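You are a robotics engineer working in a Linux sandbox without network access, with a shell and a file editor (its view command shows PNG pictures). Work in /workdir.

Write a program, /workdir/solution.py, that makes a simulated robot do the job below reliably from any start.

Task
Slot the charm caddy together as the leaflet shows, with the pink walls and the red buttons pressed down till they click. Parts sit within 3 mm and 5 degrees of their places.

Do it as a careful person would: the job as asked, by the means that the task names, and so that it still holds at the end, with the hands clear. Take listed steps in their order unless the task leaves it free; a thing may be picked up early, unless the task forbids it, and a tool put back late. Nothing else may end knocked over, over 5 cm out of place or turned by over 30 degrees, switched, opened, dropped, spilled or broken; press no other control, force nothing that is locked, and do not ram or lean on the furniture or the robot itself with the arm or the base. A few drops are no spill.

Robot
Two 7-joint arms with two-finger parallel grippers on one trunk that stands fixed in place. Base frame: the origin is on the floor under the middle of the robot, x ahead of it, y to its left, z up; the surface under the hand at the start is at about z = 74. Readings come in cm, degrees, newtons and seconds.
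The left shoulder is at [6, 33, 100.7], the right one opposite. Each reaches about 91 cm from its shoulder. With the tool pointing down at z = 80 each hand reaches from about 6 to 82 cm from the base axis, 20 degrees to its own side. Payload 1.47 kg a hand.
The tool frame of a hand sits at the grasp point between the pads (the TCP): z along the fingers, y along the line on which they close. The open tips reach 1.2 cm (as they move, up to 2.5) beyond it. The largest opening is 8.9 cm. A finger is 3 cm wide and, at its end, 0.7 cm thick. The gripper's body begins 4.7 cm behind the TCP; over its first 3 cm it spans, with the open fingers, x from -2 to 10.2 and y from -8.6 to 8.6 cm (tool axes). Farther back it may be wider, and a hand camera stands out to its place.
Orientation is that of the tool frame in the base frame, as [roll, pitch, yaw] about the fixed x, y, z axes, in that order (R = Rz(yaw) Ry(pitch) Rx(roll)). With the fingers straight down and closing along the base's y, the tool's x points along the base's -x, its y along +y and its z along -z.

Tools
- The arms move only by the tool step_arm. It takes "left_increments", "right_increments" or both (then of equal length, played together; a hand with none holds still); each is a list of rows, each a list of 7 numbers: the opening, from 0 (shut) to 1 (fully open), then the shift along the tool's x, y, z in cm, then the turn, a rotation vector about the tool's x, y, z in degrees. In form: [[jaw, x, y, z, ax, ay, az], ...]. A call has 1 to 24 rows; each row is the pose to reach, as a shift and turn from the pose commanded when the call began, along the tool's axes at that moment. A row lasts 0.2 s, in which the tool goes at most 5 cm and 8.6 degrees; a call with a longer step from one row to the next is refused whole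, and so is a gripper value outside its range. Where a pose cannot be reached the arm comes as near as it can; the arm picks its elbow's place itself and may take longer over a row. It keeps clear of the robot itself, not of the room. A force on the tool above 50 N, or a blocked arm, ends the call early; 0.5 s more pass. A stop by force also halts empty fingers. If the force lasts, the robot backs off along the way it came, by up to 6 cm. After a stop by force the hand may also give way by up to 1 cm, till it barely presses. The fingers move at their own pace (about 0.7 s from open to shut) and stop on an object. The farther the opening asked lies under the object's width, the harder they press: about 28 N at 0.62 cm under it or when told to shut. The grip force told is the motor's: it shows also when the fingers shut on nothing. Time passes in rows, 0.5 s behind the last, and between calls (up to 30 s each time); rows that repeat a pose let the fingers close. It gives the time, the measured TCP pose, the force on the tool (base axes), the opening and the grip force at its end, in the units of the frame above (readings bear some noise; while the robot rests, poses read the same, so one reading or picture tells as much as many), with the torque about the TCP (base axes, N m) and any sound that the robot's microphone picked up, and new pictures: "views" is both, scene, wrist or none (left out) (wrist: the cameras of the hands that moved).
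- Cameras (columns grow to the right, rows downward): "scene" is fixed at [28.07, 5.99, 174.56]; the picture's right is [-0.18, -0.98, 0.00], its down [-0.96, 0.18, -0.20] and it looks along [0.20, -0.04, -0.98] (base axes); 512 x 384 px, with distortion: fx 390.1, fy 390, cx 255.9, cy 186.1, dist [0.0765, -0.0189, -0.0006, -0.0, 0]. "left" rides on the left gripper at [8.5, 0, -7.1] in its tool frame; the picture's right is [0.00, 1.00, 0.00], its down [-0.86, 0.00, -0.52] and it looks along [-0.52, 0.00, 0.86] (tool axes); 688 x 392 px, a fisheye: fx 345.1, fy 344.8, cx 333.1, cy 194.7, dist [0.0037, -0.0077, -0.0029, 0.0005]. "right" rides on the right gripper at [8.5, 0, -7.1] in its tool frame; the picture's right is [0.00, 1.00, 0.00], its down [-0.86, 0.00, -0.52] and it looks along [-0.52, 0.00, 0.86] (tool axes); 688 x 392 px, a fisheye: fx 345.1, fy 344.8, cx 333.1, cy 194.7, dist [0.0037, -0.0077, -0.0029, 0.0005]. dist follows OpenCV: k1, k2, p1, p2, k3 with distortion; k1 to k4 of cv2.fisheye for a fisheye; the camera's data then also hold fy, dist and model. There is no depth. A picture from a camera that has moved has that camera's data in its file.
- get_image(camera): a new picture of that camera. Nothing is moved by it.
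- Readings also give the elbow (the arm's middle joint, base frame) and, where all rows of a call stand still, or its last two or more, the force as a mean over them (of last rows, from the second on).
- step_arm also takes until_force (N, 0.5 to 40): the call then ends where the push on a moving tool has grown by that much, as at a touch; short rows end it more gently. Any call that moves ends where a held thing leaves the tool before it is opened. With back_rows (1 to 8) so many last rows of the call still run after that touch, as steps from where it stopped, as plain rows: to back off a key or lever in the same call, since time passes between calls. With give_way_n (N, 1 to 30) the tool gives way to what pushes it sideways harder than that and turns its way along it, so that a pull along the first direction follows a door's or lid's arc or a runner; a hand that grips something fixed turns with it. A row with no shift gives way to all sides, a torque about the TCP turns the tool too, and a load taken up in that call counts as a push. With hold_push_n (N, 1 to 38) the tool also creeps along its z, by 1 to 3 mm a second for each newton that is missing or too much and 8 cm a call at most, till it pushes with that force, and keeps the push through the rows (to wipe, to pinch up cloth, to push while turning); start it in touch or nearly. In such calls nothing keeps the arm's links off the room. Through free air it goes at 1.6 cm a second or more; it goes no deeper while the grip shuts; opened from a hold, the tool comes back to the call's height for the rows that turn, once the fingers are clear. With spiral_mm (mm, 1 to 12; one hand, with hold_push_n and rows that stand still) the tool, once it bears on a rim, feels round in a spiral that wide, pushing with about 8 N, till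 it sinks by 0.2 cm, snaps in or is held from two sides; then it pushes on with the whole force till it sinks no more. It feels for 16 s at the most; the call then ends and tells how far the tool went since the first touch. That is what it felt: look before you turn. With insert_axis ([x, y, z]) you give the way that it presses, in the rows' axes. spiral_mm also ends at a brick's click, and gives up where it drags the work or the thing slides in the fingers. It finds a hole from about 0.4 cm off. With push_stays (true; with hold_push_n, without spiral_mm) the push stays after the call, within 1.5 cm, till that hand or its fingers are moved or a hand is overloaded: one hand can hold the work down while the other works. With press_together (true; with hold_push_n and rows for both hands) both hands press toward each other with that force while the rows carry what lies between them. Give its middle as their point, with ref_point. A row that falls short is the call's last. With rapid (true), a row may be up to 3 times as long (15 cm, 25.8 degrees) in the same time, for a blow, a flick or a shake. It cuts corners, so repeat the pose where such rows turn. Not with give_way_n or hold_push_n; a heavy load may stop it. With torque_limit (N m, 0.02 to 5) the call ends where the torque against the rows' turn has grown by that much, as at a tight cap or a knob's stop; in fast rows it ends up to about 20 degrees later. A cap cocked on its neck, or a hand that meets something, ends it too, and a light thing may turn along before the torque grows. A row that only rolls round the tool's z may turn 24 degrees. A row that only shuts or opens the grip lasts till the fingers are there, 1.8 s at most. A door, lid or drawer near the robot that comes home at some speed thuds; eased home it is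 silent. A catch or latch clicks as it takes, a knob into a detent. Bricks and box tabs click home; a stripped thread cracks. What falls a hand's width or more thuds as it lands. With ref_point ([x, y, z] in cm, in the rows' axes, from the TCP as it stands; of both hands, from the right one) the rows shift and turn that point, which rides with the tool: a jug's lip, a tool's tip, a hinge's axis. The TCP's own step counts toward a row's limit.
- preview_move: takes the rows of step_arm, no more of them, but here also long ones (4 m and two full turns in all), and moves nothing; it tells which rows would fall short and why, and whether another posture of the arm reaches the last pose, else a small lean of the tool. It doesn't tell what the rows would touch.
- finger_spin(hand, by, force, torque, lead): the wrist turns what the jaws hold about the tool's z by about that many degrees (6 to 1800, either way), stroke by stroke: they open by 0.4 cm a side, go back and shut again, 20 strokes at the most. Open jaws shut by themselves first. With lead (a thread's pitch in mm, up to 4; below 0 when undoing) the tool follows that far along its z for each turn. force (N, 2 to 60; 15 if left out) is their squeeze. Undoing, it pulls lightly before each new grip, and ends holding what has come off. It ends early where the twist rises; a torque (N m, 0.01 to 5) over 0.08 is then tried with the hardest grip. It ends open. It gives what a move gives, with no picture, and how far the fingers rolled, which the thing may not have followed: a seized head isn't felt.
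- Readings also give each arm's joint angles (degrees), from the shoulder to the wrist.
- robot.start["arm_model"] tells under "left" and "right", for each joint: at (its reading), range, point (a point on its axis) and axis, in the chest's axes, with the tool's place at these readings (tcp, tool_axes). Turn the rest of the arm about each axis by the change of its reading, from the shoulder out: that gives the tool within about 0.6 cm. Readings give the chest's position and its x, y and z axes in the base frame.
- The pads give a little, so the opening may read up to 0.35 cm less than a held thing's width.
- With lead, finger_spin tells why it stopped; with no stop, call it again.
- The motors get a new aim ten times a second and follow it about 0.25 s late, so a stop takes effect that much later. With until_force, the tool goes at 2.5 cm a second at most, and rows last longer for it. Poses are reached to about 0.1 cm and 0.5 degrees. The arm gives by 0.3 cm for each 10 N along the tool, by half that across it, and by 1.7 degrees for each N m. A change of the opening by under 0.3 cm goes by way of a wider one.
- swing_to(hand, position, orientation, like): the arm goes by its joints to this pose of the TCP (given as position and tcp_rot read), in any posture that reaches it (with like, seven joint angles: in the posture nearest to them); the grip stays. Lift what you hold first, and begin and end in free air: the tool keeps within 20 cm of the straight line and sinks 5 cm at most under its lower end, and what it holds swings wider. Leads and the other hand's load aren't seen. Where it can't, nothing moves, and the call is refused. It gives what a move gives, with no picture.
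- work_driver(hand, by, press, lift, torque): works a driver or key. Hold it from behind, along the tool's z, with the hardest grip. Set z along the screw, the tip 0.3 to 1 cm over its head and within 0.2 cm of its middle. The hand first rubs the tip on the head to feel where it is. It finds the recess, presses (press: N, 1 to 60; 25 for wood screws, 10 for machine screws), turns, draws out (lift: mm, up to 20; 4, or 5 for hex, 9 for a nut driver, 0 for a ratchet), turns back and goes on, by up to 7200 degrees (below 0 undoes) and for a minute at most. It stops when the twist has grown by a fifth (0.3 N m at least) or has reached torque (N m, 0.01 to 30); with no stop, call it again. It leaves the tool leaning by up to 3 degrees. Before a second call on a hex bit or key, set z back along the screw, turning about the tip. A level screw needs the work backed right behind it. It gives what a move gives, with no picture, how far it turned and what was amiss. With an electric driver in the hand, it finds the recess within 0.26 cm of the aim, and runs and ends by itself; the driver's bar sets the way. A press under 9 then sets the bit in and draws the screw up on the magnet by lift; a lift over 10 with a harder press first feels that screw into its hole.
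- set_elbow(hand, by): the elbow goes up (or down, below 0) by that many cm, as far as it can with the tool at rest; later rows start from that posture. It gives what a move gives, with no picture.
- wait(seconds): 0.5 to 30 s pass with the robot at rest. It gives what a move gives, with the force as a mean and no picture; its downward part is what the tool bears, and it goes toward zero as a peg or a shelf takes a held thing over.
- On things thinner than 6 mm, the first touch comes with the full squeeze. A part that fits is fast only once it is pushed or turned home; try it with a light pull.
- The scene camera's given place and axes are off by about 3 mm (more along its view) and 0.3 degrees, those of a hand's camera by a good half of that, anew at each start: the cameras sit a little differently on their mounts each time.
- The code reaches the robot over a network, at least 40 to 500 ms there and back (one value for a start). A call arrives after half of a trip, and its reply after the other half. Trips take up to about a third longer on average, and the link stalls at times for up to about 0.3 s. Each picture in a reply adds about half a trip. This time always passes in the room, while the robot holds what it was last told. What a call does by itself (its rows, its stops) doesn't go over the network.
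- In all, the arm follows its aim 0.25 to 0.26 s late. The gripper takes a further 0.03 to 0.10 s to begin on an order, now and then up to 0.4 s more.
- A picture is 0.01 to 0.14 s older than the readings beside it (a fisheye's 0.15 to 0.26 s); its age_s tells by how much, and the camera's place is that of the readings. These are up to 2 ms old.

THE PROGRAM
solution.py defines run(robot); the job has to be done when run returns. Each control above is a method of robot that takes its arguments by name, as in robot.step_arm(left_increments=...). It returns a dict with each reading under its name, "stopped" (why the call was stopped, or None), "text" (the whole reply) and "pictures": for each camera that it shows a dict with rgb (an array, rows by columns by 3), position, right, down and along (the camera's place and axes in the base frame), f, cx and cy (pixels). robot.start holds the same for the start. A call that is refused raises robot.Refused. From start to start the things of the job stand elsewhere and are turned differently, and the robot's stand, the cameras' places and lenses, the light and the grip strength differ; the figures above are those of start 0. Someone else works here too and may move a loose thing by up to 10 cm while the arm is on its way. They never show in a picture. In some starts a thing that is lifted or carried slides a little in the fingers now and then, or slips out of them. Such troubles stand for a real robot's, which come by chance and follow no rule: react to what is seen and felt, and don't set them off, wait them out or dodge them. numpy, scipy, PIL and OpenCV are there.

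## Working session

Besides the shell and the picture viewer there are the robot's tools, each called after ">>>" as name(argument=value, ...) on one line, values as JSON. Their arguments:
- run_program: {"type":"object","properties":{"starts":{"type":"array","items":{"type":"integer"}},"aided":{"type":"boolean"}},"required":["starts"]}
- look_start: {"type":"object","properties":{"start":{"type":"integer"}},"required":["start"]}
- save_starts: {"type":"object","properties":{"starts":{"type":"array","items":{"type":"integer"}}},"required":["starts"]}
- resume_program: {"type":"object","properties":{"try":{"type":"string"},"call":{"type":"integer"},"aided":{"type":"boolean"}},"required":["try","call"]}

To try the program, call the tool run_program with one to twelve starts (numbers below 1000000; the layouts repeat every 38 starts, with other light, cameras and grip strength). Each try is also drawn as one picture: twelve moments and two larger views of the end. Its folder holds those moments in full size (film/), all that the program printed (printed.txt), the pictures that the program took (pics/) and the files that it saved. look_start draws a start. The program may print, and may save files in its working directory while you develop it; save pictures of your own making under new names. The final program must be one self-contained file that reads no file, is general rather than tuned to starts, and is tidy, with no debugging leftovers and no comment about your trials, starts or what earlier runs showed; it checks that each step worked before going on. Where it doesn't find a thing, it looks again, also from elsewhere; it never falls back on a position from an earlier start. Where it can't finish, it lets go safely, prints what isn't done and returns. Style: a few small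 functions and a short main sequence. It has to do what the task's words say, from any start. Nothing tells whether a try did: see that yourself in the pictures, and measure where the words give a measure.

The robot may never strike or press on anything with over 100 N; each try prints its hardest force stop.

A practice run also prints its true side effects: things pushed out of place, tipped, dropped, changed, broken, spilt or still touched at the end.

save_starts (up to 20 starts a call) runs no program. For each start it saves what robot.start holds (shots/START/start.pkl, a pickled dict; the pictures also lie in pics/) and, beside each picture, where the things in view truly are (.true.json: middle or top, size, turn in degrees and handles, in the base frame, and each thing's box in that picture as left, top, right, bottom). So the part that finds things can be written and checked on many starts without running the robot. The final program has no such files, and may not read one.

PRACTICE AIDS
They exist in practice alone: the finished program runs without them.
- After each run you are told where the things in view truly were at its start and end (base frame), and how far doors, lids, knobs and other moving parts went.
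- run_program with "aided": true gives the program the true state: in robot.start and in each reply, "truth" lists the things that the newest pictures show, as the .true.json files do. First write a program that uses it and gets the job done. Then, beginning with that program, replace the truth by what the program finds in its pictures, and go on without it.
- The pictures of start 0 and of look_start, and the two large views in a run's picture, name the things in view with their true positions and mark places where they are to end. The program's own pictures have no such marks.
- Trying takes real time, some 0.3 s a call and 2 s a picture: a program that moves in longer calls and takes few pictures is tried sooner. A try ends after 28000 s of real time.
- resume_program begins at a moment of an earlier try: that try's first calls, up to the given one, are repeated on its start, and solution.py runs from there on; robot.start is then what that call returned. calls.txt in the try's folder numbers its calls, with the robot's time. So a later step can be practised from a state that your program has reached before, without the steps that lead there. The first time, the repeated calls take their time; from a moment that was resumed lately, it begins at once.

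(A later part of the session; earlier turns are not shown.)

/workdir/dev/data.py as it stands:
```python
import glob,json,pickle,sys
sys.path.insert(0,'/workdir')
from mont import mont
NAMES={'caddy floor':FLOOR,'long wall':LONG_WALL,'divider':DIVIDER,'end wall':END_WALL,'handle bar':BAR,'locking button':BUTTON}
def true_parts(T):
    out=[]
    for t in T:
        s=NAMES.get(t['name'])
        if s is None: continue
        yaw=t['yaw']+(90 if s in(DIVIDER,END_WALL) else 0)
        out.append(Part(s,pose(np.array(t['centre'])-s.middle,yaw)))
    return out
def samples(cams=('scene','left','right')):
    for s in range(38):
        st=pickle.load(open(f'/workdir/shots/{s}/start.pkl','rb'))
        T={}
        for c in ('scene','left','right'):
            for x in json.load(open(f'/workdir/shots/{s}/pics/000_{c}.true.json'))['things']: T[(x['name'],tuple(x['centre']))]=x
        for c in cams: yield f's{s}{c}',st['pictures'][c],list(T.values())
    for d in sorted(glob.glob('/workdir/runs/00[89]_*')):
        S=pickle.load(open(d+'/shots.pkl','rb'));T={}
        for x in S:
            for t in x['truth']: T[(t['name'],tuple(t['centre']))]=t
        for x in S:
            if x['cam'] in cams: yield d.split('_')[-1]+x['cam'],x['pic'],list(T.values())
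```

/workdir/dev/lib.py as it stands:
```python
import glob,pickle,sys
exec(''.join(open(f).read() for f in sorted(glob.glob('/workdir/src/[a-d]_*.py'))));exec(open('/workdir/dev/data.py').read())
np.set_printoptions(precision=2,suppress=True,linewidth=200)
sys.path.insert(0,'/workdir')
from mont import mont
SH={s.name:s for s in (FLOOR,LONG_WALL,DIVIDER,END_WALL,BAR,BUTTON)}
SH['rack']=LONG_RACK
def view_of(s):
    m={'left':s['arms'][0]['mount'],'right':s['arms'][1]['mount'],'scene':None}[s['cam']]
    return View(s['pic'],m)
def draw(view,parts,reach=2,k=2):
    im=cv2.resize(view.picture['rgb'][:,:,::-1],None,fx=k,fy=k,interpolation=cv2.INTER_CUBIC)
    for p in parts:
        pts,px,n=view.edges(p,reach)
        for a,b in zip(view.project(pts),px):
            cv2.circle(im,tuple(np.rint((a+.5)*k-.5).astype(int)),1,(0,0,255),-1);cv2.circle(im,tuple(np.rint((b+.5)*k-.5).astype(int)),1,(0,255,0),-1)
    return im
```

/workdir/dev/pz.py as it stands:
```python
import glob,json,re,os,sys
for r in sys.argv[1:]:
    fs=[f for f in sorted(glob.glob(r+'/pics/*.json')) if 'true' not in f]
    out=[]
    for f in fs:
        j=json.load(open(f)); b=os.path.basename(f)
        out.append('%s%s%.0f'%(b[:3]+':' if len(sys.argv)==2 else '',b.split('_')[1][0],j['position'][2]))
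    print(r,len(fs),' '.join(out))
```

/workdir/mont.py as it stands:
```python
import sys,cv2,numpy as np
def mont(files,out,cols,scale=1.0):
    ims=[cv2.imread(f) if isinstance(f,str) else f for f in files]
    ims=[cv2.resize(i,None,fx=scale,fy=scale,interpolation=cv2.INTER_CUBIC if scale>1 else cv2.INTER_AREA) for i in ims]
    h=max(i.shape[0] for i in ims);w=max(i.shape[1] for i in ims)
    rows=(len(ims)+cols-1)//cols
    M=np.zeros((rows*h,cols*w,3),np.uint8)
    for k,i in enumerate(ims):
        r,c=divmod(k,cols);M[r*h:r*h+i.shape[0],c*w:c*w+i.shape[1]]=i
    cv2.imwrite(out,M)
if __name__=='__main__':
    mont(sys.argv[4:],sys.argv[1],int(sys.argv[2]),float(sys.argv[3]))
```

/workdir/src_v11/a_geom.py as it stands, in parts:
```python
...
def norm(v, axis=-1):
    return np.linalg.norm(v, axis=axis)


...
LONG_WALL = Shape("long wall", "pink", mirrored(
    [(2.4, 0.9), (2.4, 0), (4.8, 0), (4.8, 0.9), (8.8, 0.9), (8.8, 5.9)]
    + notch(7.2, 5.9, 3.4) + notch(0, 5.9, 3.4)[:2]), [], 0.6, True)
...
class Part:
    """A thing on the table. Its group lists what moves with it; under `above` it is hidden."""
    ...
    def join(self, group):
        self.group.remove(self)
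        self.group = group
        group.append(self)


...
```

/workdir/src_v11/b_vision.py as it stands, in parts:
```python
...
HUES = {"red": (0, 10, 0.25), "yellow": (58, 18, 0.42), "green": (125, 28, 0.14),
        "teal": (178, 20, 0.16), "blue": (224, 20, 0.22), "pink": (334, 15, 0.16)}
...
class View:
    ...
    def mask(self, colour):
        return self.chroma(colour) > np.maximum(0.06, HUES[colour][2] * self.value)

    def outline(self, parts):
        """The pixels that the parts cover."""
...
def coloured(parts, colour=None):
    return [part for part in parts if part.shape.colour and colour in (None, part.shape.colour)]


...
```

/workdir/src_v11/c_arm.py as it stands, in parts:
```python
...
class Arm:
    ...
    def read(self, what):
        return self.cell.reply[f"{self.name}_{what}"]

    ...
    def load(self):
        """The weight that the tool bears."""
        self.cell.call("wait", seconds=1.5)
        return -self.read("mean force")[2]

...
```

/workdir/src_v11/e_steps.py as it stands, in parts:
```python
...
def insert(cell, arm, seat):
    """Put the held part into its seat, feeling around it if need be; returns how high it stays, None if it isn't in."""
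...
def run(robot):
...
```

```bash
cd /workdir && cat > /tmp/meas.py <<'E'
import numpy as np
# floor(x,y,yaw); divider; end walls; bar; long walls; buttons  (x,y,z,yaw) as reported
R={191:((62.0,1.6,116),(62.0,1.6,77.5,-64),(58.9,8.0,81.1,-64),(65.2,-4.9,81.1,-64),(62.0,1.6,86.0,-64),(65.6,3.3,77.1,-64),(58.4,-0.2,77.1,-64),(65.2,-4.9,87.2),(58.9,8.0,87.2)),
194:((60.2,2.7,-100),(60.3,2.7,77.5,-100),(59.0,-4.4,81.1,-100),(61.5,9.8,81.1,-100),(60.2,2.7,86,-100),(56.3,3.4,77.1,-100),(64.2,2.0,77.1,-100),(61.5,9.8,87.2),(59.0,-4.4,87.2)),
197:((62.4,-1.8,-89),(62.5,-1.8,77.5,-89),(62.3,5.4,81.1,-89),(62.5,-9.0,81.1,-89),(62.4,-1.8,86,91),(66.4,-1.7,77.1,-89),(58.4,-1.8,77.1,-89),(62.5,-9.0,87.2),(62.3,5.4,87.2)),
200:((58.4,-12,-68),(58.4,-12,77.5,-68),(55.7,-5.4,81.1,-68),(61.2,-18.7,81.1,-68),(58.5,-12,86,112),(62.1,-10.5,77.1,-68),(54.7,-13.5,77.1,-68),(55.7,-5.4,87.2),(61.2,-18.7,87.2)),
203:((58.9,7.0,-90),(58.9,6.9,77.5,90),(58.9,-0.3,81.1,-90),(58.8,14.1,81.1,-90),(58.8,6.9,86,90),(62.9,7.0,77.1,-90),(54.9,6.9,77.1,-90),(58.8,14.1,87.2),(58.9,-0.2,87.2)),
206:((62.4,-7.3,-71),(62.4,-7.3,77.5,-72),(60.1,-0.4,81.1,-71),(64.7,-14.1,81.1,-71),(62.3,-7.3,86,-71),(66.1,-6.0,77.1,-72),(58.6,-8.5,77.1,-71),(64.7,-14.1,87.2),(60.1,-0.5,87.2)),
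209:((62.2,6.0,-84),(62.2,6.0,77.5,-84),(61.4,13.2,81.1,-84),(63.0,-1.1,81.1,-84),(62.2,6.0,86,96),(66.1,6.4,77.1,-84),(58.2,5.6,77.1,-84),(61.4,13.2,87.2),(63.0,-1.2,87.2)),
212:((61.9,11.9,-49),(61.9,11.9,77.5,-49),(57.3,17.4,81.1,-50),(66.6,6.4,81.1,-49),(62.0,11.9,86,131),(65.0,14.5,77.1,-50),(58.9,9.3,77.1,-50),(66.6,6.4,87.2),(57.3,17.3,87.2)),
216:((64.0,12.3,-81),(64.0,12.2,77.5,-81),(62.9,19.4,81.1,-81),(65.1,5.1,81.1,-81),(64.0,12.2,86,-81),(68.0,12.9,77.1,-82),(60.0,11.7,77.1,99),(62.9,19.4,87.2),(65.1,5.1,87.2)),
219:((58.5,-6.2,20),(58.6,-6.2,77.5,-160),(51.8,-8.7,81.1,-160),(65.3,-3.7,81.1,-160),(58.5,-6.2,86,-160),(59.9,-10,77.1,-160),(57.2,-2.4,77.1,-160),(65.4,-3.7,87.2),(51.7,-8.7,87.2)),
221:((61.8,-4.4,-39),(61.9,-4.4,77.5,-39),(56.2,0.1,81.1,-39),(67.4,-9.0,81.1,-39),(61.8,-4.4,86,-39),(64.4,-1.3,77.1,-39),(59.3,-7.6,77.1,141),(67.4,-9.0,87.2),(56.2,0.1,87.2)),
226:((63.8,-9.2,-55),(63.8,-9.2,77.5,-55),(59.8,-3.3,81.1,-55),(67.9,-15.2,81.1,-55),(63.8,-9.2,86,-55),(67.1,-7.0,77.1,-55),(60.5,-11.5,77.1,-55),(59.8,-3.3,87.2),(67.9,-15.2,87.2))}
seat=[(0,0,77.5),(7.2,0,81.1),(7.2,0,81.1),(0,0,86),(0,4,77.1),(0,4,77.1),(7.2,0,87.2),(7.2,0,87.2)]
for k,(f,*ps) in R.items():
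    a=np.radians(f[2]); M=np.array([[np.cos(a),np.sin(a)],[-np.sin(a),np.cos(a)]])
    d=[np.linalg.norm(np.append(np.abs(M@np.subtract(p[:2],f[:2])),p[2])-s) for p,s in zip(ps,seat)]
    print(k,'max %.1f mm'%(10*max(d)),'max %d deg'%max(abs((p[3]-f[2]+90)%180-90) for p in ps if len(p)>3))
E
python3 /tmp/meas.py; for r in runs/035_*; do echo -n "$(wc -c < $r/printed.txt) "; done; echo; python3 dev/pz.py runs/035_* | python3 -c "
import sys,re
for l in sys.stdin:
    w=l.split(); s=' '.join(w[2:])
    print(w[0],w[1],'locates',len(re.findall(r'(l105 l105 l105|r105 r105 r105)',s)), s if int(w[1])>85 else '')
"; cat > /tmp/hue.py <<'E'
exec(open('/workdir/dev/lib.py').read())
S=pickle.load(open('/workdir/runs/034_start69/shots.pkl','rb'))
for i in (19,21):
    s=S[i];v=view_of(s);ps=[Part(SH[n],T,a) for n,T,a in s['parts']]
    h=s['arms'][0]; p=Part(LONG_WALL,h['T']@h['grip']) if h['held'] is not None else ps[s['placed'][1]]
    m=cv2.erode(v.outline([p]),np.ones((5,5)))>0; m&=v.saturation>0.2
    print(i,np.percentile(v.hue[m],(5,25,50,75,95)),np.median(v.saturation[m]))
E
python3 /tmp/hue.py
```

```text
191 max 0.9 mm max 0 deg
194 max 1.0 mm max 0 deg
197 max 1.0 mm max 0 deg
200 max 1.1 mm max 0 deg
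203 max 1.4 mm max 0 deg
206 max 1.0 mm max 1 deg
209 max 0.8 mm max 0 deg
212 max 1.4 mm max 1 deg
216 max 1.0 mm max 1 deg
219 max 1.4 mm max 0 deg
221 max 1.0 mm max 0 deg
226 max 1.3 mm max 0 deg
0 0 0 0 0 0 0 0 0 0 0 0 
runs/035_start191 70 locates 0 
runs/035_start194 74 locates 1 
runs/035_start197 73 locates 0 
runs/035_start200 84 locates 0 
runs/035_start203 118 locates 3 l115 r115 s175 l115 r115 s175 r105 r94 r94 l105 l94 l98 l98 l92 r100 l92 r100 l89 r100 l97 l92 r100 l92 r100 l89 r100 r102 r95 l100 l100 s175 l115 r120 r120 r120 r98 r98 r98 r103 l115 r105 r105 r105 r95 r94 r95 r105 r105 r105 r95 r95 r95 l100 l100 s175 r113 r113 r113 r93 r93 r93 r104 l113 r105 r105 r105 r94 r95 r95 l100 l100 s175 l100 r98 l100 l100 s175 l115 r115 s175 l100 r110 l100 r103 r98 l100 r103 l100 r100 l100 r101 r96 l100 r102 l100 r98 l100 l98 l88 r100 l102 r100 l98 r100 l100 l89 r100 l103 r100 l100 r100 r93 r86 l100 r101 l100 r97 l100
runs/035_start206 74 locates 0 
runs/035_start209 70 locates 0 
runs/035_start212 72 locates 0 
runs/035_start216 84 locates 2 
runs/035_start219 76 locates 0 
runs/035_start221 85 locates 0 
runs/035_start226 108 locates 2 l108 r109 s171 l115 r115 s171 r96 r90 r94 r94 r105 l105 l94 l98 l98 l93 r100 l94 r100 l90 r100 l98 l93 r100 l94 r101 l90 r101 r102 r95 l100 r101 l100 r98 l100 r101 r96 l100 r102 l100 r102 l100 r106 l100 r102 l100 r106 l100 r102 l100 r106 l100 r102 l100 r106 l100 r102 r105 r105 r105 r103 r103 r103 l100 r102 l100 r98 l100 r101 r101 s171 l101 l101 s171 r104 r99 l101 r105 l101 r102 l101 l95 l89 l105 l105 l105 l93 l93 l93 r100 l104 r100 l100 r100 r97 r88 l101 r102 l101 r98 l101 l100 l89 r100 l103 r100 l100 r100
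19 [201.98 311.61 315.3  317.79 324.88] 0.4311518
21 [301.44 309.1  313.26 316.13 324.38] 0.43797892
```

View /workdir/runs/035_start203/film.png

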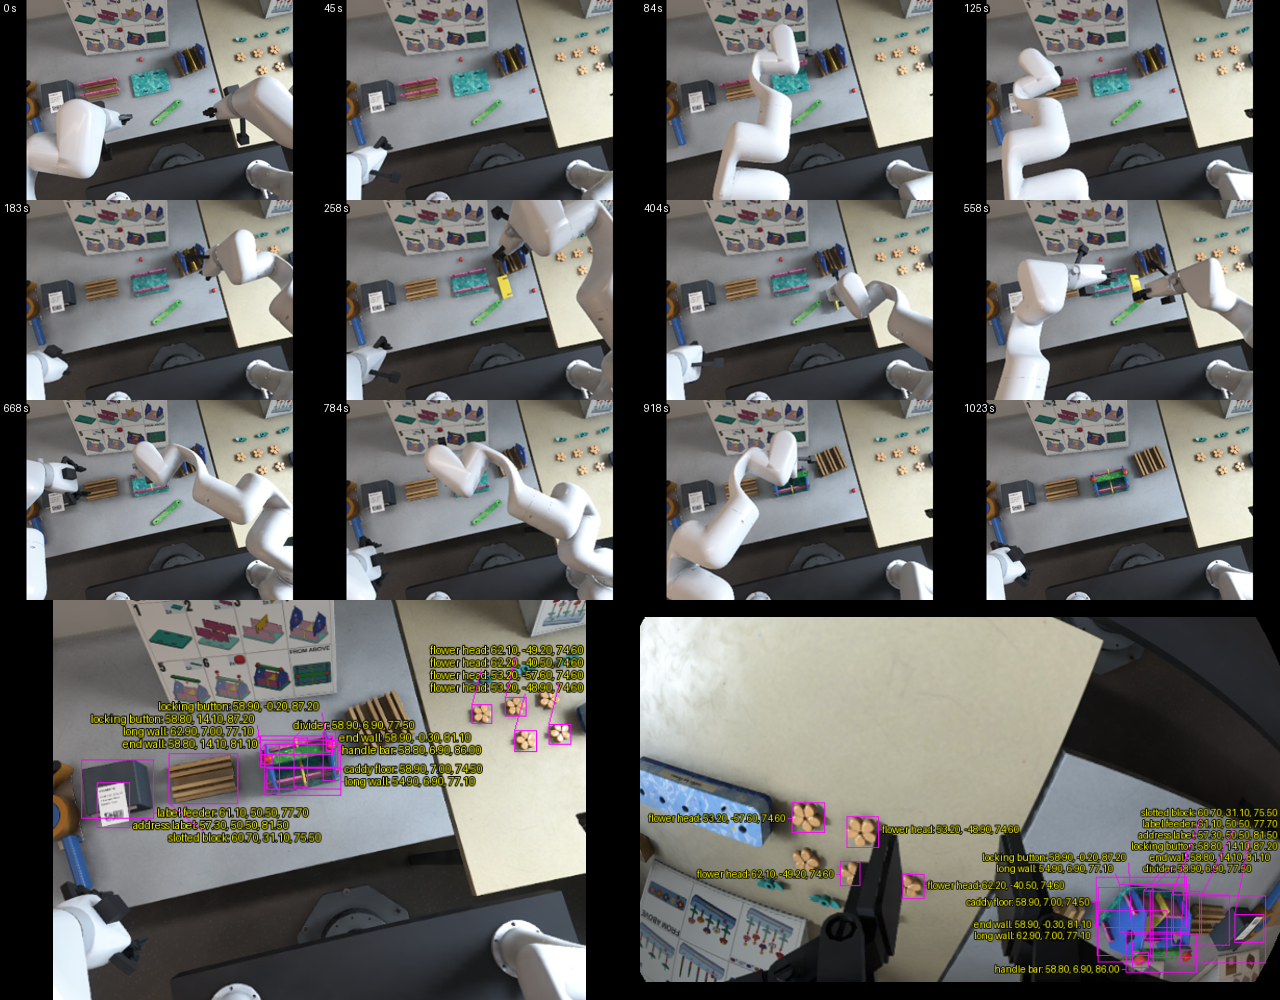

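```bash
cd /workdir && python3 dev/pz.py runs/035_start203 | cut -c200-900; python3 dev/pz.py runs/035_start226 | cut -c280-900; cat > /tmp/show.py <<'E'
import cv2,glob,sys
sys.path.insert(0,'/workdir')
from mont import mont
ims=[]
for a in sys.argv[2:]:
    r,n=a.split(':'); f=glob.glob(f'/workdir/runs/{r}/pics/{n}_*.png')[0]
    im=cv2.resize(cv2.imread(f),(688,392)); ims.append(cv2.rotate(im,cv2.ROTATE_180) if 'scene' not in f else im)
mont(ims,'/workdir/v/a.png',int(sys.argv[1]),1.0)
E
```

```text
2 087:r100 088:l92 091:r100 092:l89 102:r100 108:r102 111:r95 123:l100 124:l100 125:s175 133:l115 141:r120 144:r120 146:r120 148:r98 151:r98 153:r98 165:r103 166:l115 184:r105 187:r105 189:r105 191:r95 193:r94 196:r95 207:r105 209:r105 211:r105 214:r95 216:r95 218:r95 231:l100 232:l100 233:s175 240:r113 242:r113 246:r113 248:r93 250:r93 252:r93 267:r104 268:l113 286:r105 288:r105 290:r105 292:r94 295:r95 297:r95 309:l100 310:l100 311:s175 313:l100 314:r98 317:l100 318:l100 319:s175 324:l115 328:r115 331:s175 334:l100 335:r110 345:l100 350:r103 353:r98 364:l100 365:r103 367:l100 368:r100 375:l100 379:r101 382:r96 393:l100 394:r102 396:l100 397:r98 404:l100 409:l98 412:l88 422:r100 423:l102 425
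1:l100 132:r101 135:l100 136:r98 144:l100 148:r101 152:r96 163:l100 164:r102 166:l100 167:r102 176:l100 177:r106 180:l100 181:r102 215:l100 216:r106 218:l100 219:r102 251:l100 252:r106 254:l100 255:r102 286:l100 287:r106 289:l100 290:r102 300:r105 302:r105 305:r105 307:r103 309:r103 311:r103 321:l100 322:r102 324:l100 325:r98 333:l100 349:r101 350:r101 351:s171 354:l101 355:l101 356:s171 359:r104 362:r99 373:l101 374:r105 376:l101 377:r102 384:l101 389:l95 393:l89 403:l105 405:l105 407:l105 410:l93 412:l93 415:l93 427:r100 428:l104 430:r100 431:l100 436:r100 439:r97 442:r88 453:l101 454:r102 456:l101 457:r98 462:l
```

```bash
cd /workdir && python3 /tmp/show.py 2 035_start203:123 035_start203:345 035_start226:163 035_start226:166 035_start226:180 035_start226:181
```

```text
(no output)
```

View /workdir/v/a.png

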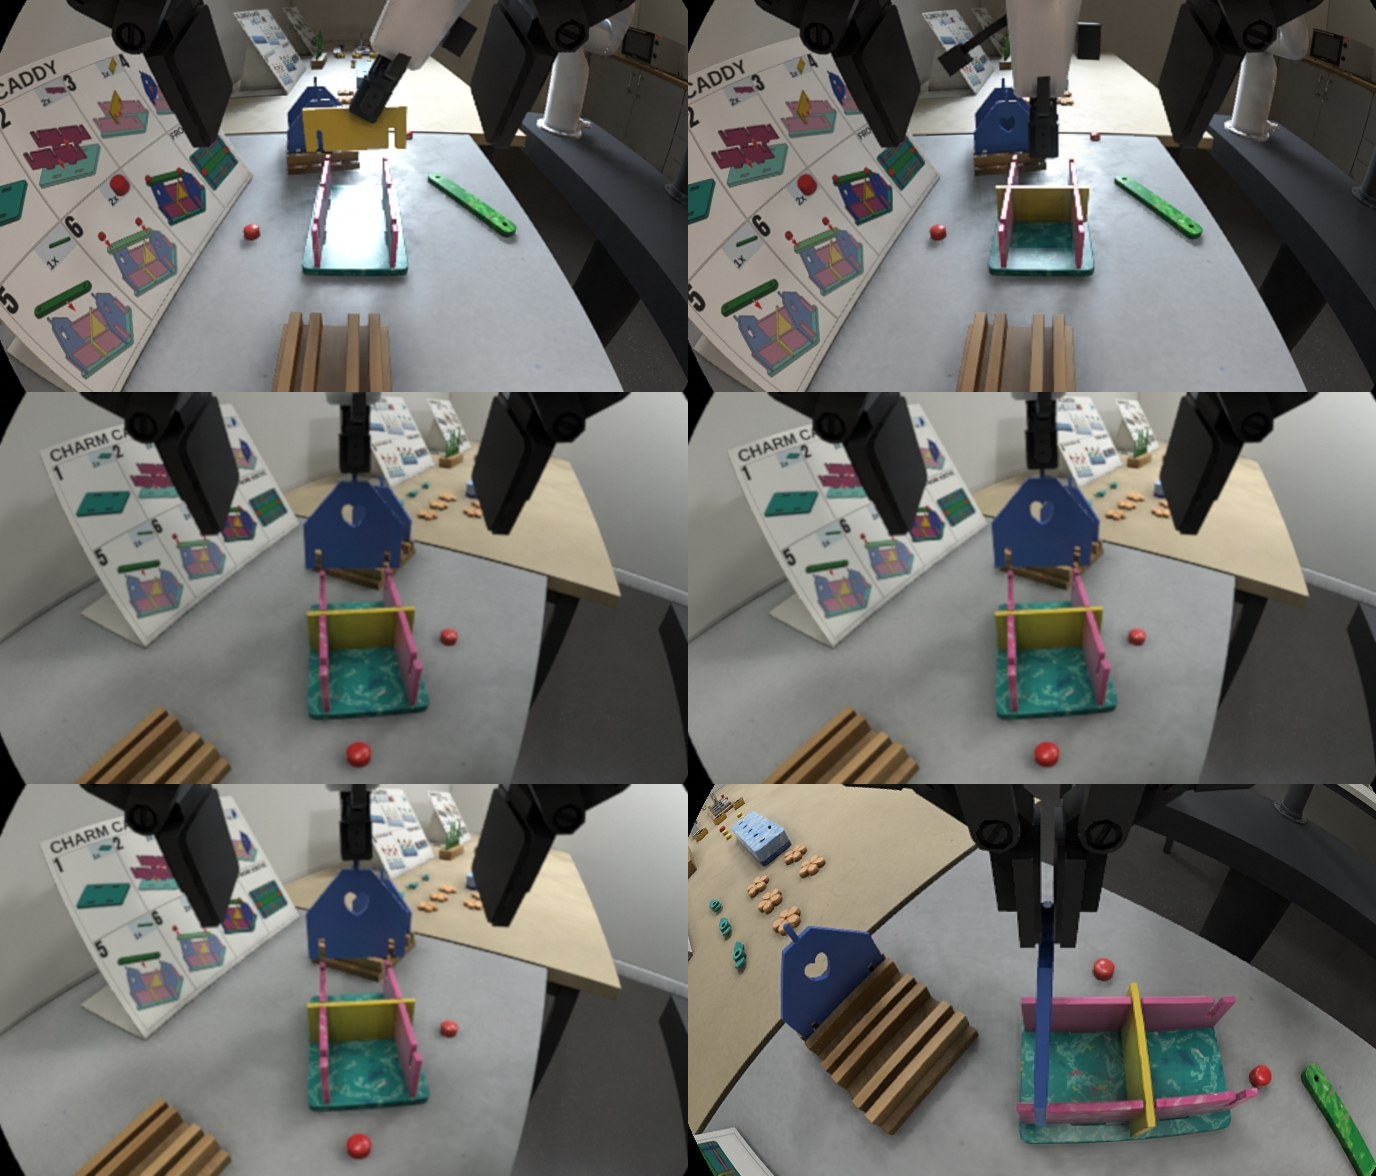

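```bash
cd /workdir && cat > dev/t_hue.py <<'E'
exec(open('/workdir/dev/lib.py').read())
from multiprocessing import Pool
def one(run):
    try: S=pickle.load(open(run+'/shots.pkl','rb'))
    except Exception: return []
    out=[]
    for i,s in enumerate(S[:110]):
        if i<6 or 'placed' not in s: continue
        v=view_of(s);ps=[Part(SH[n],T,a) for n,T,a in s['parts']]
        for a in s['arms']:
            if a['held'] is not None: ps[a['held']]=Part(ps[a['held']].shape,a['T']@a['grip'])
        ps=coloured(ps)
        for c in HUES:
            mine=coloured(ps,c)
            m=(cv2.erode(v.outline(mine),np.ones((3,3)))>0)&(v.outline([p for p in ps if p not in mine])==0)
            d=(v.hue-HUES[c][0]+180)%360-180
            m&=(v.saturation>0.2)&(v.value>0.16)&(np.abs(d)<40)
            if m.sum()>(150 if c=='red' else 800): out.append((c,run[5:],i,s['cam'],*np.percentile(d[m],(25,50,75)),v.mask(c)[m].mean()))
    return out
if __name__=='__main__':
    R=sum(Pool(2).map(one,sys.argv[1:],1),[]); pickle.dump(R,open('/tmp/hues.pkl','wb'))
    for c in HUES:
        r=[x for x in R if x[0]==c];d=np.array([x[5] for x in r]);f=np.array([x[7] for x in r])
        print(c,HUES[c],len(r),'median off pct 0/0.3/2/50/98/99.7/100',np.percentile(d,(0,.3,2,50,98,99.7,100)).round(0),'share<0.7: %d, <0.4: %d'%((f<.7).sum(),(f<.4).sum()))
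        print('   ',[(x[1],x[2],round(x[5]),round(float(x[7]),2)) for x in sorted(r,key=lambda x:x[7])[:8]])
E
timeout 570 python3 dev/t_hue.py runs/034* runs/032* runs/030* runs/029* runs/028* runs/024* runs/020* runs/022* runs/023* runs/017*
```

```text
red (0, 10, 0.25) 3068 median off pct 0/0.3/2/50/98/99.7/100 [-17.  -3.  -1.   1.   3.   4.  32.] share<0.7: 10, <0.4: 5
    [('024_start13', 103, 32, 0.0), ('020_start35', 70, 32, 0.0), ('024_start13', 101, -17, 0.05), ('023_start32', 62, 29, 0.3), ('023_start32', 66, 30, 0.34), ('032_start183', 14, -11, 0.43), ('029_start145', 14, -5, 0.48), ('023_start34', 20, 1, 0.59)]
yellow (58, 18, 0.42) 992 median off pct 0/0.3/2/50/98/99.7/100 [-28. -26. -15. -11.  -7.  -6.  -5.] share<0.7: 24, <0.4: 10
    [('024_start13', 35, -27, 0.0), ('024_start14', 53, -26, 0.0), ('024_start15', 31, -27, 0.0), ('024_start22', 45, -20, 0.0), ('024_start32', 60, -20, 0.0), ('024_start14', 92, -25, 0.07), ('024_start14', 91, -26, 0.09), ('023_start28', 35, -28, 0.21)]
green (125, 28, 0.14) 2694 median off pct 0/0.3/2/50/98/99.7/100 [-32. -25. -14.  -0.   8.  14.  27.] share<0.7: 19, <0.4: 2
    [('023_start28', 61, -32, 0.33), ('030_start141', 19, -30, 0.38), ('023_start28', 59, -29, 0.41), ('017_start15', 47, -29, 0.46), ('017_start15', 39, -29, 0.46), ('017_start15', 43, -28, 0.47), ('020_start27', 50, 27, 0.51), ('017_start18', 21, -25, 0.57)]
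teal (178, 20, 0.16) 3841 median off pct 0/0.3/2/50/98/99.7/100 [-9. -6. -5. -1.  4. 10. 14.] share<0.7: 6, <0.4: 0
    [('029_start144', 65, -2, 0.56), ('020_start26', 56, -2, 0.57), ('020_start32', 79, -2, 0.57), ('020_start26', 58, -2, 0.59), ('020_start32', 77, -1, 0.6), ('022_start37', 71, -1, 0.68), ('020_start29', 73, 1, 0.7), ('020_start35', 75, -4, 0.73)]
blue (224, 20, 0.22) 3135 median off pct 0/0.3/2/50/98/99.7/100 [-10.  -9.  -6.  -1.   5.   7.  10.] share<0.7: 3, <0.4: 0
    [('029_start145', 72, 9, 0.64), ('029_start142', 44, 10, 0.64), ('029_start142', 43, 9, 0.64), ('029_start142', 46, 6, 0.71), ('029_start140', 56, 5, 0.72), ('024_start32', 59, -1, 0.73), ('017_start18', 63, 6, 0.75), ('029_start145', 73, -1, 0.78)]
pink (334, 15, 0.16) 2498 median off pct 0/0.3/2/50/98/99.7/100 [-29. -26. -19.  -1.  11.  16.  24.] share<0.7: 273, <0.4: 75
    [('017_start20', 61, -26, 0.02), ('017_start13', 7, 24, 0.14), ('023_start32', 61, -22, 0.15), ('023_start34', 76, -22, 0.17), ('024_start13', 7, 24, 0.2), ('029_start140', 51, -21, 0.21), ('020_start34', 56, -23, 0.22), ('034_start69', 21, -19, 0.23)]
```

```bash
cd /workdir && cmp solution.py dev/final_035.py && echo same && wc solution.py && python3 -m py_compile solution.py && echo compiled && grep -n -i -E "open\(|pickle|imwrite|imread|np\.load|truth|start ?[0-9]|trial|debug|TODO" solution.py | head; grep -n "print(" solution.py; ls -t runs | head -14
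```

```text
same
 1669  9825 75945 solution.py
compiled
426:    trial = copies(group)
428:    lead = coloured(trial, shape.colour)
436:        for part, real in zip(trial, group):
462:            fit(trial, [view], (2 + round(12 * scale), 2 + round(4 * scale), 2))
463:            found.append(trial[0].T @ inv(group[0].T))
471:        trial = copies(group, motion)
472:        if any(other.shape is trial[0].shape and norm((other.place - trial[0].place)[:2]) < 1.5 for other in others):
476:            seen = copies(trial)
544:        trial = Part(part.shape, T)
545:        trial.above = TABLE + 3 if trial.shape.standing and T[2, 2] > 0.6 and in_rack(trial, others) else 0
647:    def footprint(self, T):
954:    busy = cell.other(arm).footprint(cell.other(arm).T)
958:        apart = norm(arm.footprint(T)[:, None] - busy).min()
1664:        print(f"Not finished: {trouble}. Still to be fitted: {', '.join(left_over) or 'nothing else'}.")
035_start203
035_start226
035_start216
035_start219
035_start200
035_start221
035_start206
035_start197
035_start212
035_start194
035_start191
035_start209
034_start31
034_start69
```

```bash
cd /workdir && sed -n 1,420p solution.py
```

```text
"""Slot the charm caddy together: long walls, divider, end walls, handle bar, buttons.

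Lengths are in cm, angles in degrees, poses are 4 x 4 matrices in the base frame.
A part's frame has its origin at the middle of its foot, x along it and z up.
"""
from collections import namedtuple
from contextlib import suppress
from copy import copy
from functools import lru_cache
from itertools import product

import cv2
import numpy as np
from scipy import ndimage
from scipy.optimize import least_squares
from scipy.spatial import KDTree
from scipy.spatial.transform import Rotation

TABLE = 74.0
UP = np.array([0.0, 0.0, 1.0])


class Trouble(Exception):
    """A step did not work out."""


class Dropped(Trouble):
    """The held part has left the fingers."""

    def __init__(self, arm, part):
        super().__init__(f"the {part.shape.name} slipped out of the fingers")
        self.arm = arm


# ---------------------------------------------------------------- poses

def pose(place=(0, 0, 0), yaw=0.0, pitch=0.0, roll=0.0):
    T = np.eye(4)
    T[:3, :3] = Rotation.from_euler("xyz", [roll, pitch, yaw], degrees=True).as_matrix()
    T[:3, 3] = place
    return T


def apply(T, points):
    return np.asarray(points, float) @ T[:3, :3].T + T[:3, 3]


def shifted(T, by):
    T = T.copy()
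    T[:3, 3] += by
    return T


def inv(T):
    return np.linalg.inv(T)


def yaw_of(T):
    return np.degrees(np.arctan2(-T[0, 1], T[1, 1]))


def turn_of(T):
    return Rotation.from_matrix(T[:3, :3]).as_rotvec(degrees=True)


def twist(values):
    """The pose of a shift and a rotation vector."""
    T = pose(values[:3])
    T[:3, :3] = Rotation.from_rotvec(values[3:6], degrees=True).as_matrix()
    return T


def norm(v, axis=-1):
    return np.linalg.norm(v, axis=axis)


def unit(v):
    return v / (norm(v)[..., None] + 1e-12)


# ---------------------------------------------------------------- the kit

def mirrored(half):
    return list(half) + [(-u, v) for u, v in half[::-1] if u != 0]


def rounded(half_x, half_y, radius, centre=(0, 0), steps=5):
    ring = []
    for k, (sx, sy) in enumerate([(1, 1), (-1, 1), (-1, -1), (1, -1)]):
        for a in np.radians(90 * k + 90 * (np.arange(steps) + 0.5) / steps):
            ring.append((centre[0] + sx * (half_x - radius) + radius * np.cos(a),
                         centre[1] + sy * (half_y - radius) + radius * np.sin(a)))
    return ring


def subdivided(ring, step):
    ring = np.asarray(ring, float)
    return np.vstack([np.linspace(a, b, int(norm(b - a) / step) + 1, endpoint=False)
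                      for a, b in zip(ring, np.roll(ring, -1, 0))])


def depth_in(ring, spot):
    """How far a spot lies inside a polygon."""
    return cv2.pointPolygonTest(np.float32(ring), (float(spot[0]), float(spot[1])), True)


class Shape:
    """A coloured plate: a counter-clockwise outline with holes, standing or lying."""

    def __init__(self, name, colour, outline, holes, thickness, standing):
        self.name, self.colour, self.thickness, self.standing = name, colour, thickness, standing
        axes = np.array([[1.0, 0, 0], [0, 0, 1], [0, -1, 0]]) if standing else np.eye(3)
        lift = np.zeros(3) if standing else UP * thickness / 2
        rings = [outline] + [hole[::-1] for hole in holes]
        self.half = axes[2] * thickness / 2
        self.rings = [subdivided(ring, 1.5) @ axes[:2] + lift for ring in rings]
        self.corners = np.vstack([self.rings[0] + self.half, self.rings[0] - self.half])
        self.height = self.corners[:, 2].max()
        self.middle, self.extent = UP * self.height / 2, self.corners[:, :2].max(0)
        edges = [e for ring in rings for e in self._edges(np.asarray(ring) @ axes[:2] + lift)]
        self.points, self.tangents, self.faces_a, self.faces_b = np.array(edges).transpose(1, 0, 2)
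        face = np.array([spot for spot in product(np.arange(-9, 13, 0.2), repeat=2) if depth_in(outline, spot) > 0])
        self.skin = np.vstack([self.points] + [face @ axes[:2] + lift + sign * self.half for sign in (1, -1)])

    def _edges(self, ring):
        """Points on the convex edges, each with its direction and its two faces' normals."""
        across = unit(self.half)
        for before, a, b in zip(np.roll(ring, 1, 0), ring, np.roll(ring, -1, 0)):
            side, last = np.cross(unit(b - a), across), np.cross(unit(a - before), across)
            count = max(1, round(norm(b - a) / 0.25))
            for i, sign in product(range(count), (1, -1)):
                yield a + (b - a) * (i + 0.5) / count + sign * self.half, unit(b - a), side, sign * across
            if np.cross(last, side) @ across > 0:
                for s in np.linspace(-0.6, 0.6, 4):
                    yield a + s * self.half, across, last, side


def notch(x, mouth, end):
    return [(x + 0.36, mouth), (x + 0.36, end), (x - 0.36, end), (x - 0.36, mouth)]


CROSS_FOOT = notch(4.0, 0, 2.5)[::-1] + [(5.6, 0)]
HEART = mirrored([(0, 5.3), (1.05, 6.35), (1.2, 7.1), (0.95, 7.7), (0.5, 7.85), (0, 7.4)])
FLOOR = Shape("floor", "teal", rounded(9.0, 5.8, 0.8),
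              [rounded(1.26, 0.36, 0.01, c, 1) for c in product((-3.6, 3.6), (-4.0, 4.0))], 1.0, False)
LONG_WALL = Shape("long wall", "pink", mirrored(
    [(2.4, 0.9), (2.4, 0), (4.8, 0), (4.8, 0.9), (8.8, 0.9), (8.8, 5.9)]
    + notch(7.2, 5.9, 3.4) + notch(0, 5.9, 3.4)[:2]), [], 0.6, True)
DIVIDER = Shape("divider", "yellow", mirrored(CROSS_FOOT + [(5.6, 5.0)]), [], 0.6, True)
END_WALL = Shape("end wall", "blue", mirrored(
    CROSS_FOOT + [(5.6, 5.5), (1.4, 10.4), (0.3, 10.4), (0.3, 11.8), (0.1, 12.1)]), [HEART], 0.6, True)
BAR = Shape("handle bar", "green", rounded(8.8, 1.3, 1.2),
            [rounded(0.37, 0.37, 0.37, (x, 0), 2) for x in (-7.2, 7.2)], 1.0, False)
BUTTON = Shape("button", "red", rounded(1.0, 1.0, 1.0), [], 1.05, False)
BUTTON_DOME = 0.35
LONG_RACK = Shape("rack", None, rounded(7.5, 4.7, 0.01, steps=1), [], 3.0, False)
END_RACK = Shape("rack", None, rounded(6.0, 7.2, 0.01, steps=1), [], 3.0, False)


class Part:
    """A thing on the table. Its group lists what moves with it; under `above` it is hidden."""

    def __init__(self, shape, T, above=0.0):
        self.shape, self.T, self.above, self.group = shape, T, above, [self]
        self.handled, self.doubtful, self.failures = False, False, []

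    @property
    def place(self):
        return self.T[:3, 3]

    @property
    def middle(self):
        return apply(self.T, self.shape.middle)

    @property
    def upright(self):
        return self.T[2, 2] > 0.75

    def join(self, group):
        self.group.remove(self)
        self.group = group
        group.append(self)


def grouped(*parts):
    for part in parts[1:]:
        part.join(parts[0].group)
    return parts[0].group


def copies(parts, motion=np.eye(4)):
    return [Part(part.shape, motion @ part.T, part.above) for part in parts]


def move_group(group, motion):
    for part in group:
        part.T = motion @ part.T


class Relief:
    """Maps of how high some parts rise over each square millimetre, and within growing margins around it."""
    GROWTH = (1, 2, 2, 2, 3, 4, 5, 6)

    def __init__(self, parts):
        points = np.vstack([apply(part.T, part.shape.skin) for part in parts])
        self.origin = points[:, :2].min(0) - 3
        cells = ((points[:, :2] - self.origin) * 10).astype(int)
        self.last = cells.max(0) + 30
        tops = np.zeros(self.last + 1, np.float32)
        np.maximum.at(tops, tuple(cells.T), points[:, 2])
        maps = [cv2.morphologyEx(tops, cv2.MORPH_CLOSE, np.ones((7, 7)))]
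        for radius in self.GROWTH:
            maps.append(cv2.dilate(maps[-1], cv2.getStructuringElement(cv2.MORPH_ELLIPSE, (2 * radius + 1,) * 2)))
        self.maps = np.dstack(maps[1:])

    def heights(self, points):
        return self.maps[tuple(np.clip((points[:, :2] - self.origin) * 10, 0, self.last).astype(int).T)]

    def clearance(self, points):
        """How far the points keep from the parts; below 0 if they would come to rest on one well short."""
        over = 2 * (np.min(points[:, 2:] - self.heights(points), 0) + 0.3)
        if over[0] < 0:
            return max(over[0], -1)
        return np.hypot(np.cumsum(self.GROWTH) / 10 - 0.1, np.maximum(over, 0)).min()


# ---------------------------------------------------------------- seeing

HUES = {"red": (0, 10, 0.25), "yellow": (58, 18, 0.42), "green": (125, 28, 0.14),
        "teal": (178, 20, 0.16), "blue": (224, 20, 0.22), "pink": (334, 15, 0.16)}
WORK_AREA = np.array([[26.0, -52.0], [92.0, 56.0]])


class View:
    """A picture with its camera; mount corrects the camera's given pose."""

    def __init__(self, picture, mount=None):
        self.picture = picture
        self.given = pose(picture["position"])
        self.given[:3, :3] = np.transpose([picture[k] for k in ("right", "down", "along")])
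        self.camera = self.given if mount is None else self.given @ mount
        rgb = picture["rgb"].astype(np.float32) / 255
        value = rgb.max(2)
        grey = rgb[(value > 0.25) & (value < 0.96) & (np.ptp(rgb, axis=2) < 0.2 * value)]
        if len(grey) > 500:
            rgb /= np.median(grey / grey.mean(1, keepdims=True), 0)
        self.hue, self.saturation, self.value = cv2.split(cv2.cvtColor(rgb, cv2.COLOR_RGB2HSV))
        self.size = np.array(self.hue.shape[::-1])
        self.ignored = np.zeros(self.hue.shape, np.uint8)
        self._chroma = {}

    def project(self, points, camera=None):
        p, k = self.picture, self.picture["dist"]
        local = apply(inv(self.camera if camera is None else camera), points)
        r = norm(local[..., :2]) + 1e-9
        t = np.arctan2(r, local[..., 2])
        if p["model"] == "fisheye":
            t = np.minimum(t, 1.6)
            radius = t * np.polyval([k[3], k[2], k[1], k[0], 1], t * t)
        else:
            t = np.tan(np.minimum(t, 0.95))
            radius = t * np.polyval([k[4], k[1], k[0], 1], t * t)
        return local[..., :2] * (radius / r)[..., None] * [p["f"], p["fy"]] + [p["cx"], p["cy"]]

    def on_plane(self, pixel, z):
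        """Where a pixel's ray meets the level z."""
        p = self.picture
        offset = (np.asarray(pixel) - [p["cx"], p["cy"]]) / [p["f"], p["fy"]]
        t = np.linspace(0, 1.4, 60)
        rays = np.stack([np.sin(t), 0 * t, np.cos(t)], 1)
        t = np.interp(norm(offset), (self.project(rays, np.eye(4))[:, 0] - p["cx"]) / p["f"], t)
        ray = self.camera[:3, :3] @ np.append(unit(offset) * np.sin(t), np.cos(t))
        return self.camera[:3, 3] + ray * (z - self.camera[2, 3]) / min(ray[2], -1e-3)

    def shows(self, pixels, margin=2):
        return np.all((pixels >= margin) & (pixels < self.size - 1 - margin), axis=-1)

    def chroma(self, colour):
        """How strongly each pixel has one of the kit's colours."""
        if colour not in self._chroma:
            hue, width, _ = HUES[colour]
            off = np.abs((self.hue - hue + 180) % 360 - 180)
            self._chroma[colour] = np.clip((width - off) / 5 + 0.5, 0, 1) * self.saturation * self.value
        return self._chroma[colour]

    def mask(self, colour):
        return self.chroma(colour) > np.maximum(0.06, HUES[colour][2] * self.value)

    def outline(self, parts):
        """The pixels that the parts cover."""
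        image = np.zeros(self.hue.shape, np.uint8)
        for part in parts:
            faces = []
            for sign in (1, -1):
                rings = [apply(part.T, ring + sign * part.shape.half) for ring in part.shape.rings]
                rings = [np.maximum(ring, [-np.inf, -np.inf, part.above]) for ring in rings]
                faces.append([np.rint(self.project(ring) * 8).astype(np.int32) for ring in rings])
                cv2.fillPoly(image, faces[-1], 1, shift=3)
            for a, b in zip(*faces):
                for quad in np.stack([a, np.roll(a, 1, 0), np.roll(b, 1, 0), b], 1):
                    cv2.fillConvexPoly(image, quad, 1, shift=3)
        return image

    def ignoring(self, parts):
        """The same view, without the edges on and around some parts."""
        view = copy(self)
        view.ignored = cv2.dilate(self.outline(parts), np.ones((5, 5)))
        return view

    def edges(self, part, reach):
        """Points of a part's silhouette, the pixels where its colour ends near them, and the normals there."""
        shape, local = part.shape, apply(inv(part.T), self.camera[:3, 3])
        sight = local - shape.points
        rim = np.sum(sight * shape.faces_a, 1) * np.sum(sight * shape.faces_b, 1) < 0
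        points = apply(part.T, shape.points)
        pixels = self.project(points)
        rim &= self.shows(pixels, 4) & (points[:, 2] > part.above)
        points, pixels = points[rim], pixels[rim]
        if not len(points):
            return points, pixels, pixels

        def seen(direction):
            return self.project(points + 0.02 * direction[rim] @ part.T[:3, :3].T) - pixels

        normals = unit(seen(shape.tangents))[:, ::-1] * [1, -1]
        normals *= np.sign(np.sum(normals * seen(shape.faces_a + shape.faces_b), 1))[:, None]
        steps = np.arange(-reach - 2, reach + 2.1, 0.5)
        line = (pixels[:, None] + normals[:, None] * steps[:, None]).astype(np.float32)
        profile = cv2.remap(self.chroma(shape.colour), line, None, cv2.INTER_LINEAR, borderMode=cv2.BORDER_REPLICATE)
        inside, outside = profile[:, :-8], profile[:, 8:]
        fall = profile[:, 3:-5] - profile[:, 5:-3]
        merit = fall / (inside + 0.05) * (inside > 0.07) * (outside < 0.35 * inside)
        merit *= np.exp(-0.5 * (steps[4:-4] / reach) ** 2)
        best, rows = merit.argmax(1), np.arange(len(points))
        window = profile[rows[:, None], best[:, None] + np.arange(9)]
        share = np.clip((window - window[:, -1:]) / (window[:, :1] - window[:, -1:] + 1e-6), 0, 1)
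        offset = steps[best] + 0.5 * (share.sum(1) - 0.5)
        pixels = pixels + normals * offset[:, None]
        good = (merit[rows, best] > 0.08) & (ndimage.map_coordinates(self.ignored, pixels.T[::-1], order=0) == 0)
        return points[good], pixels[good], normals[good]


def coloured(parts, colour=None):
    return [part for part in parts if part.shape.colour and colour in (None, part.shape.colour)]


def rim_of(view, parts):
    """The parts' pixels and a thin band around them."""
    body = view.outline(parts)
    width = int(np.clip(np.sqrt(body.sum()) / 10, 2, 6))
    band = cv2.dilate(body, np.ones((3, 3)), iterations=width + 1) - cv2.dilate(body, np.ones((3, 3)))
    return body > 0, band > 0


def match(parts, view, others=()):
    """Near 1 where the view shows the parts as posed; None if they are hidden."""
    counts = np.zeros(5)
    for colour in {part.shape.colour for part in coloured(parts)}:
        lead, mask = coloured(parts, colour), view.mask(colour)
        body, band = rim_of(view, lead)
        clear = (view.value > 0.16) & (view.outline([p for p in coloured([*parts, *others]) if p not in lead]) == 0)
        clear = (clear | body & mask) & (view.ignored == 0)
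        hits = clear & mask
        counts += [np.sum(area) for area in (body, body & clear, body & hits, band & clear, band & hits)]
    whole, inside, inside_hits, outside, outside_hits = counts
    return None if inside < max(12, 0.2 * whole) else inside_hits / inside - outside_hits / max(1, outside)


def edge_gaps(found, reach, motion, mount=None):
    """How far, in pixels, the model's edges lie from those found in the pictures; stray ones count for less."""
    gaps = []
    for view, points, pixels, normals in found:
        camera = view.camera if mount is None else view.given @ mount
        gaps.append(np.sum((view.project(apply(motion, points), camera) - pixels) * normals, 1))
    gaps, scale = np.concatenate(gaps), max(0.6, reach / 3)
    return scale * np.sign(gaps) * np.sqrt(np.log1p((gaps / scale) ** 2))


LEVEL = (30, 30, 0, 0, 0, 90)


def fit(parts, views, reaches=(10, 5, 2.5, 2), play=LEVEL):
    """Move the parts as one until their edges lie on the pictures' edges; returns how many do.

    play: how far they may shift along and turn about the first part's axes.
    """
    free = np.flatnonzero(play[:5] if parts[0].shape is BUTTON else play)
    spread, moved, close = np.array(play, float)[free], np.zeros(len(free)), 0
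    for reach in reaches:
        frame = parts[0].T
        found = [(view, *view.edges(part, reach)) for view in views for part in coloured(parts)]
        if sum(len(item[1]) for item in found) < 10:
            return 0

        def motion(values):
            return frame @ twist(values @ np.eye(6)[free]) @ inv(frame)

        result = least_squares(lambda x: np.append(edge_gaps(found, reach, motion(x)), (moved + x) / spread),
                               0 * moved, max_nfev=15, ftol=1e-4)
        moved, close = moved + result.x, int(np.sum(np.abs(result.fun[:-len(free)]) < 0.7))
        move_group(parts, motion(result.x))
    return close


def fit_mount(parts, views):
    """Find how a hand's camera sits from several views of some parts; also returns the share of edges that agree."""
    mount = np.zeros(6)
    for reach in (12, 6, 3, 2, 2):
        frame = parts[0].T
        found = [(view, *view.edges(part, reach)) for view in views for part in coloured(parts)]

        def motion(x):
            return frame @ pose((x[6], x[7], 0), x[8]) @ inv(frame)

        result = least_squares(lambda x: np.append(edge_gaps(found, reach, motion(x), twist(x)) + x[9], x[:6] / 0.1),
                               np.append(mount, np.zeros(4)), max_nfev=20, ftol=1e-4)
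        mount = result.x[:6]
        move_group(parts, motion(result.x))
        for view in views:
            view.camera = view.given @ twist(mount)
```

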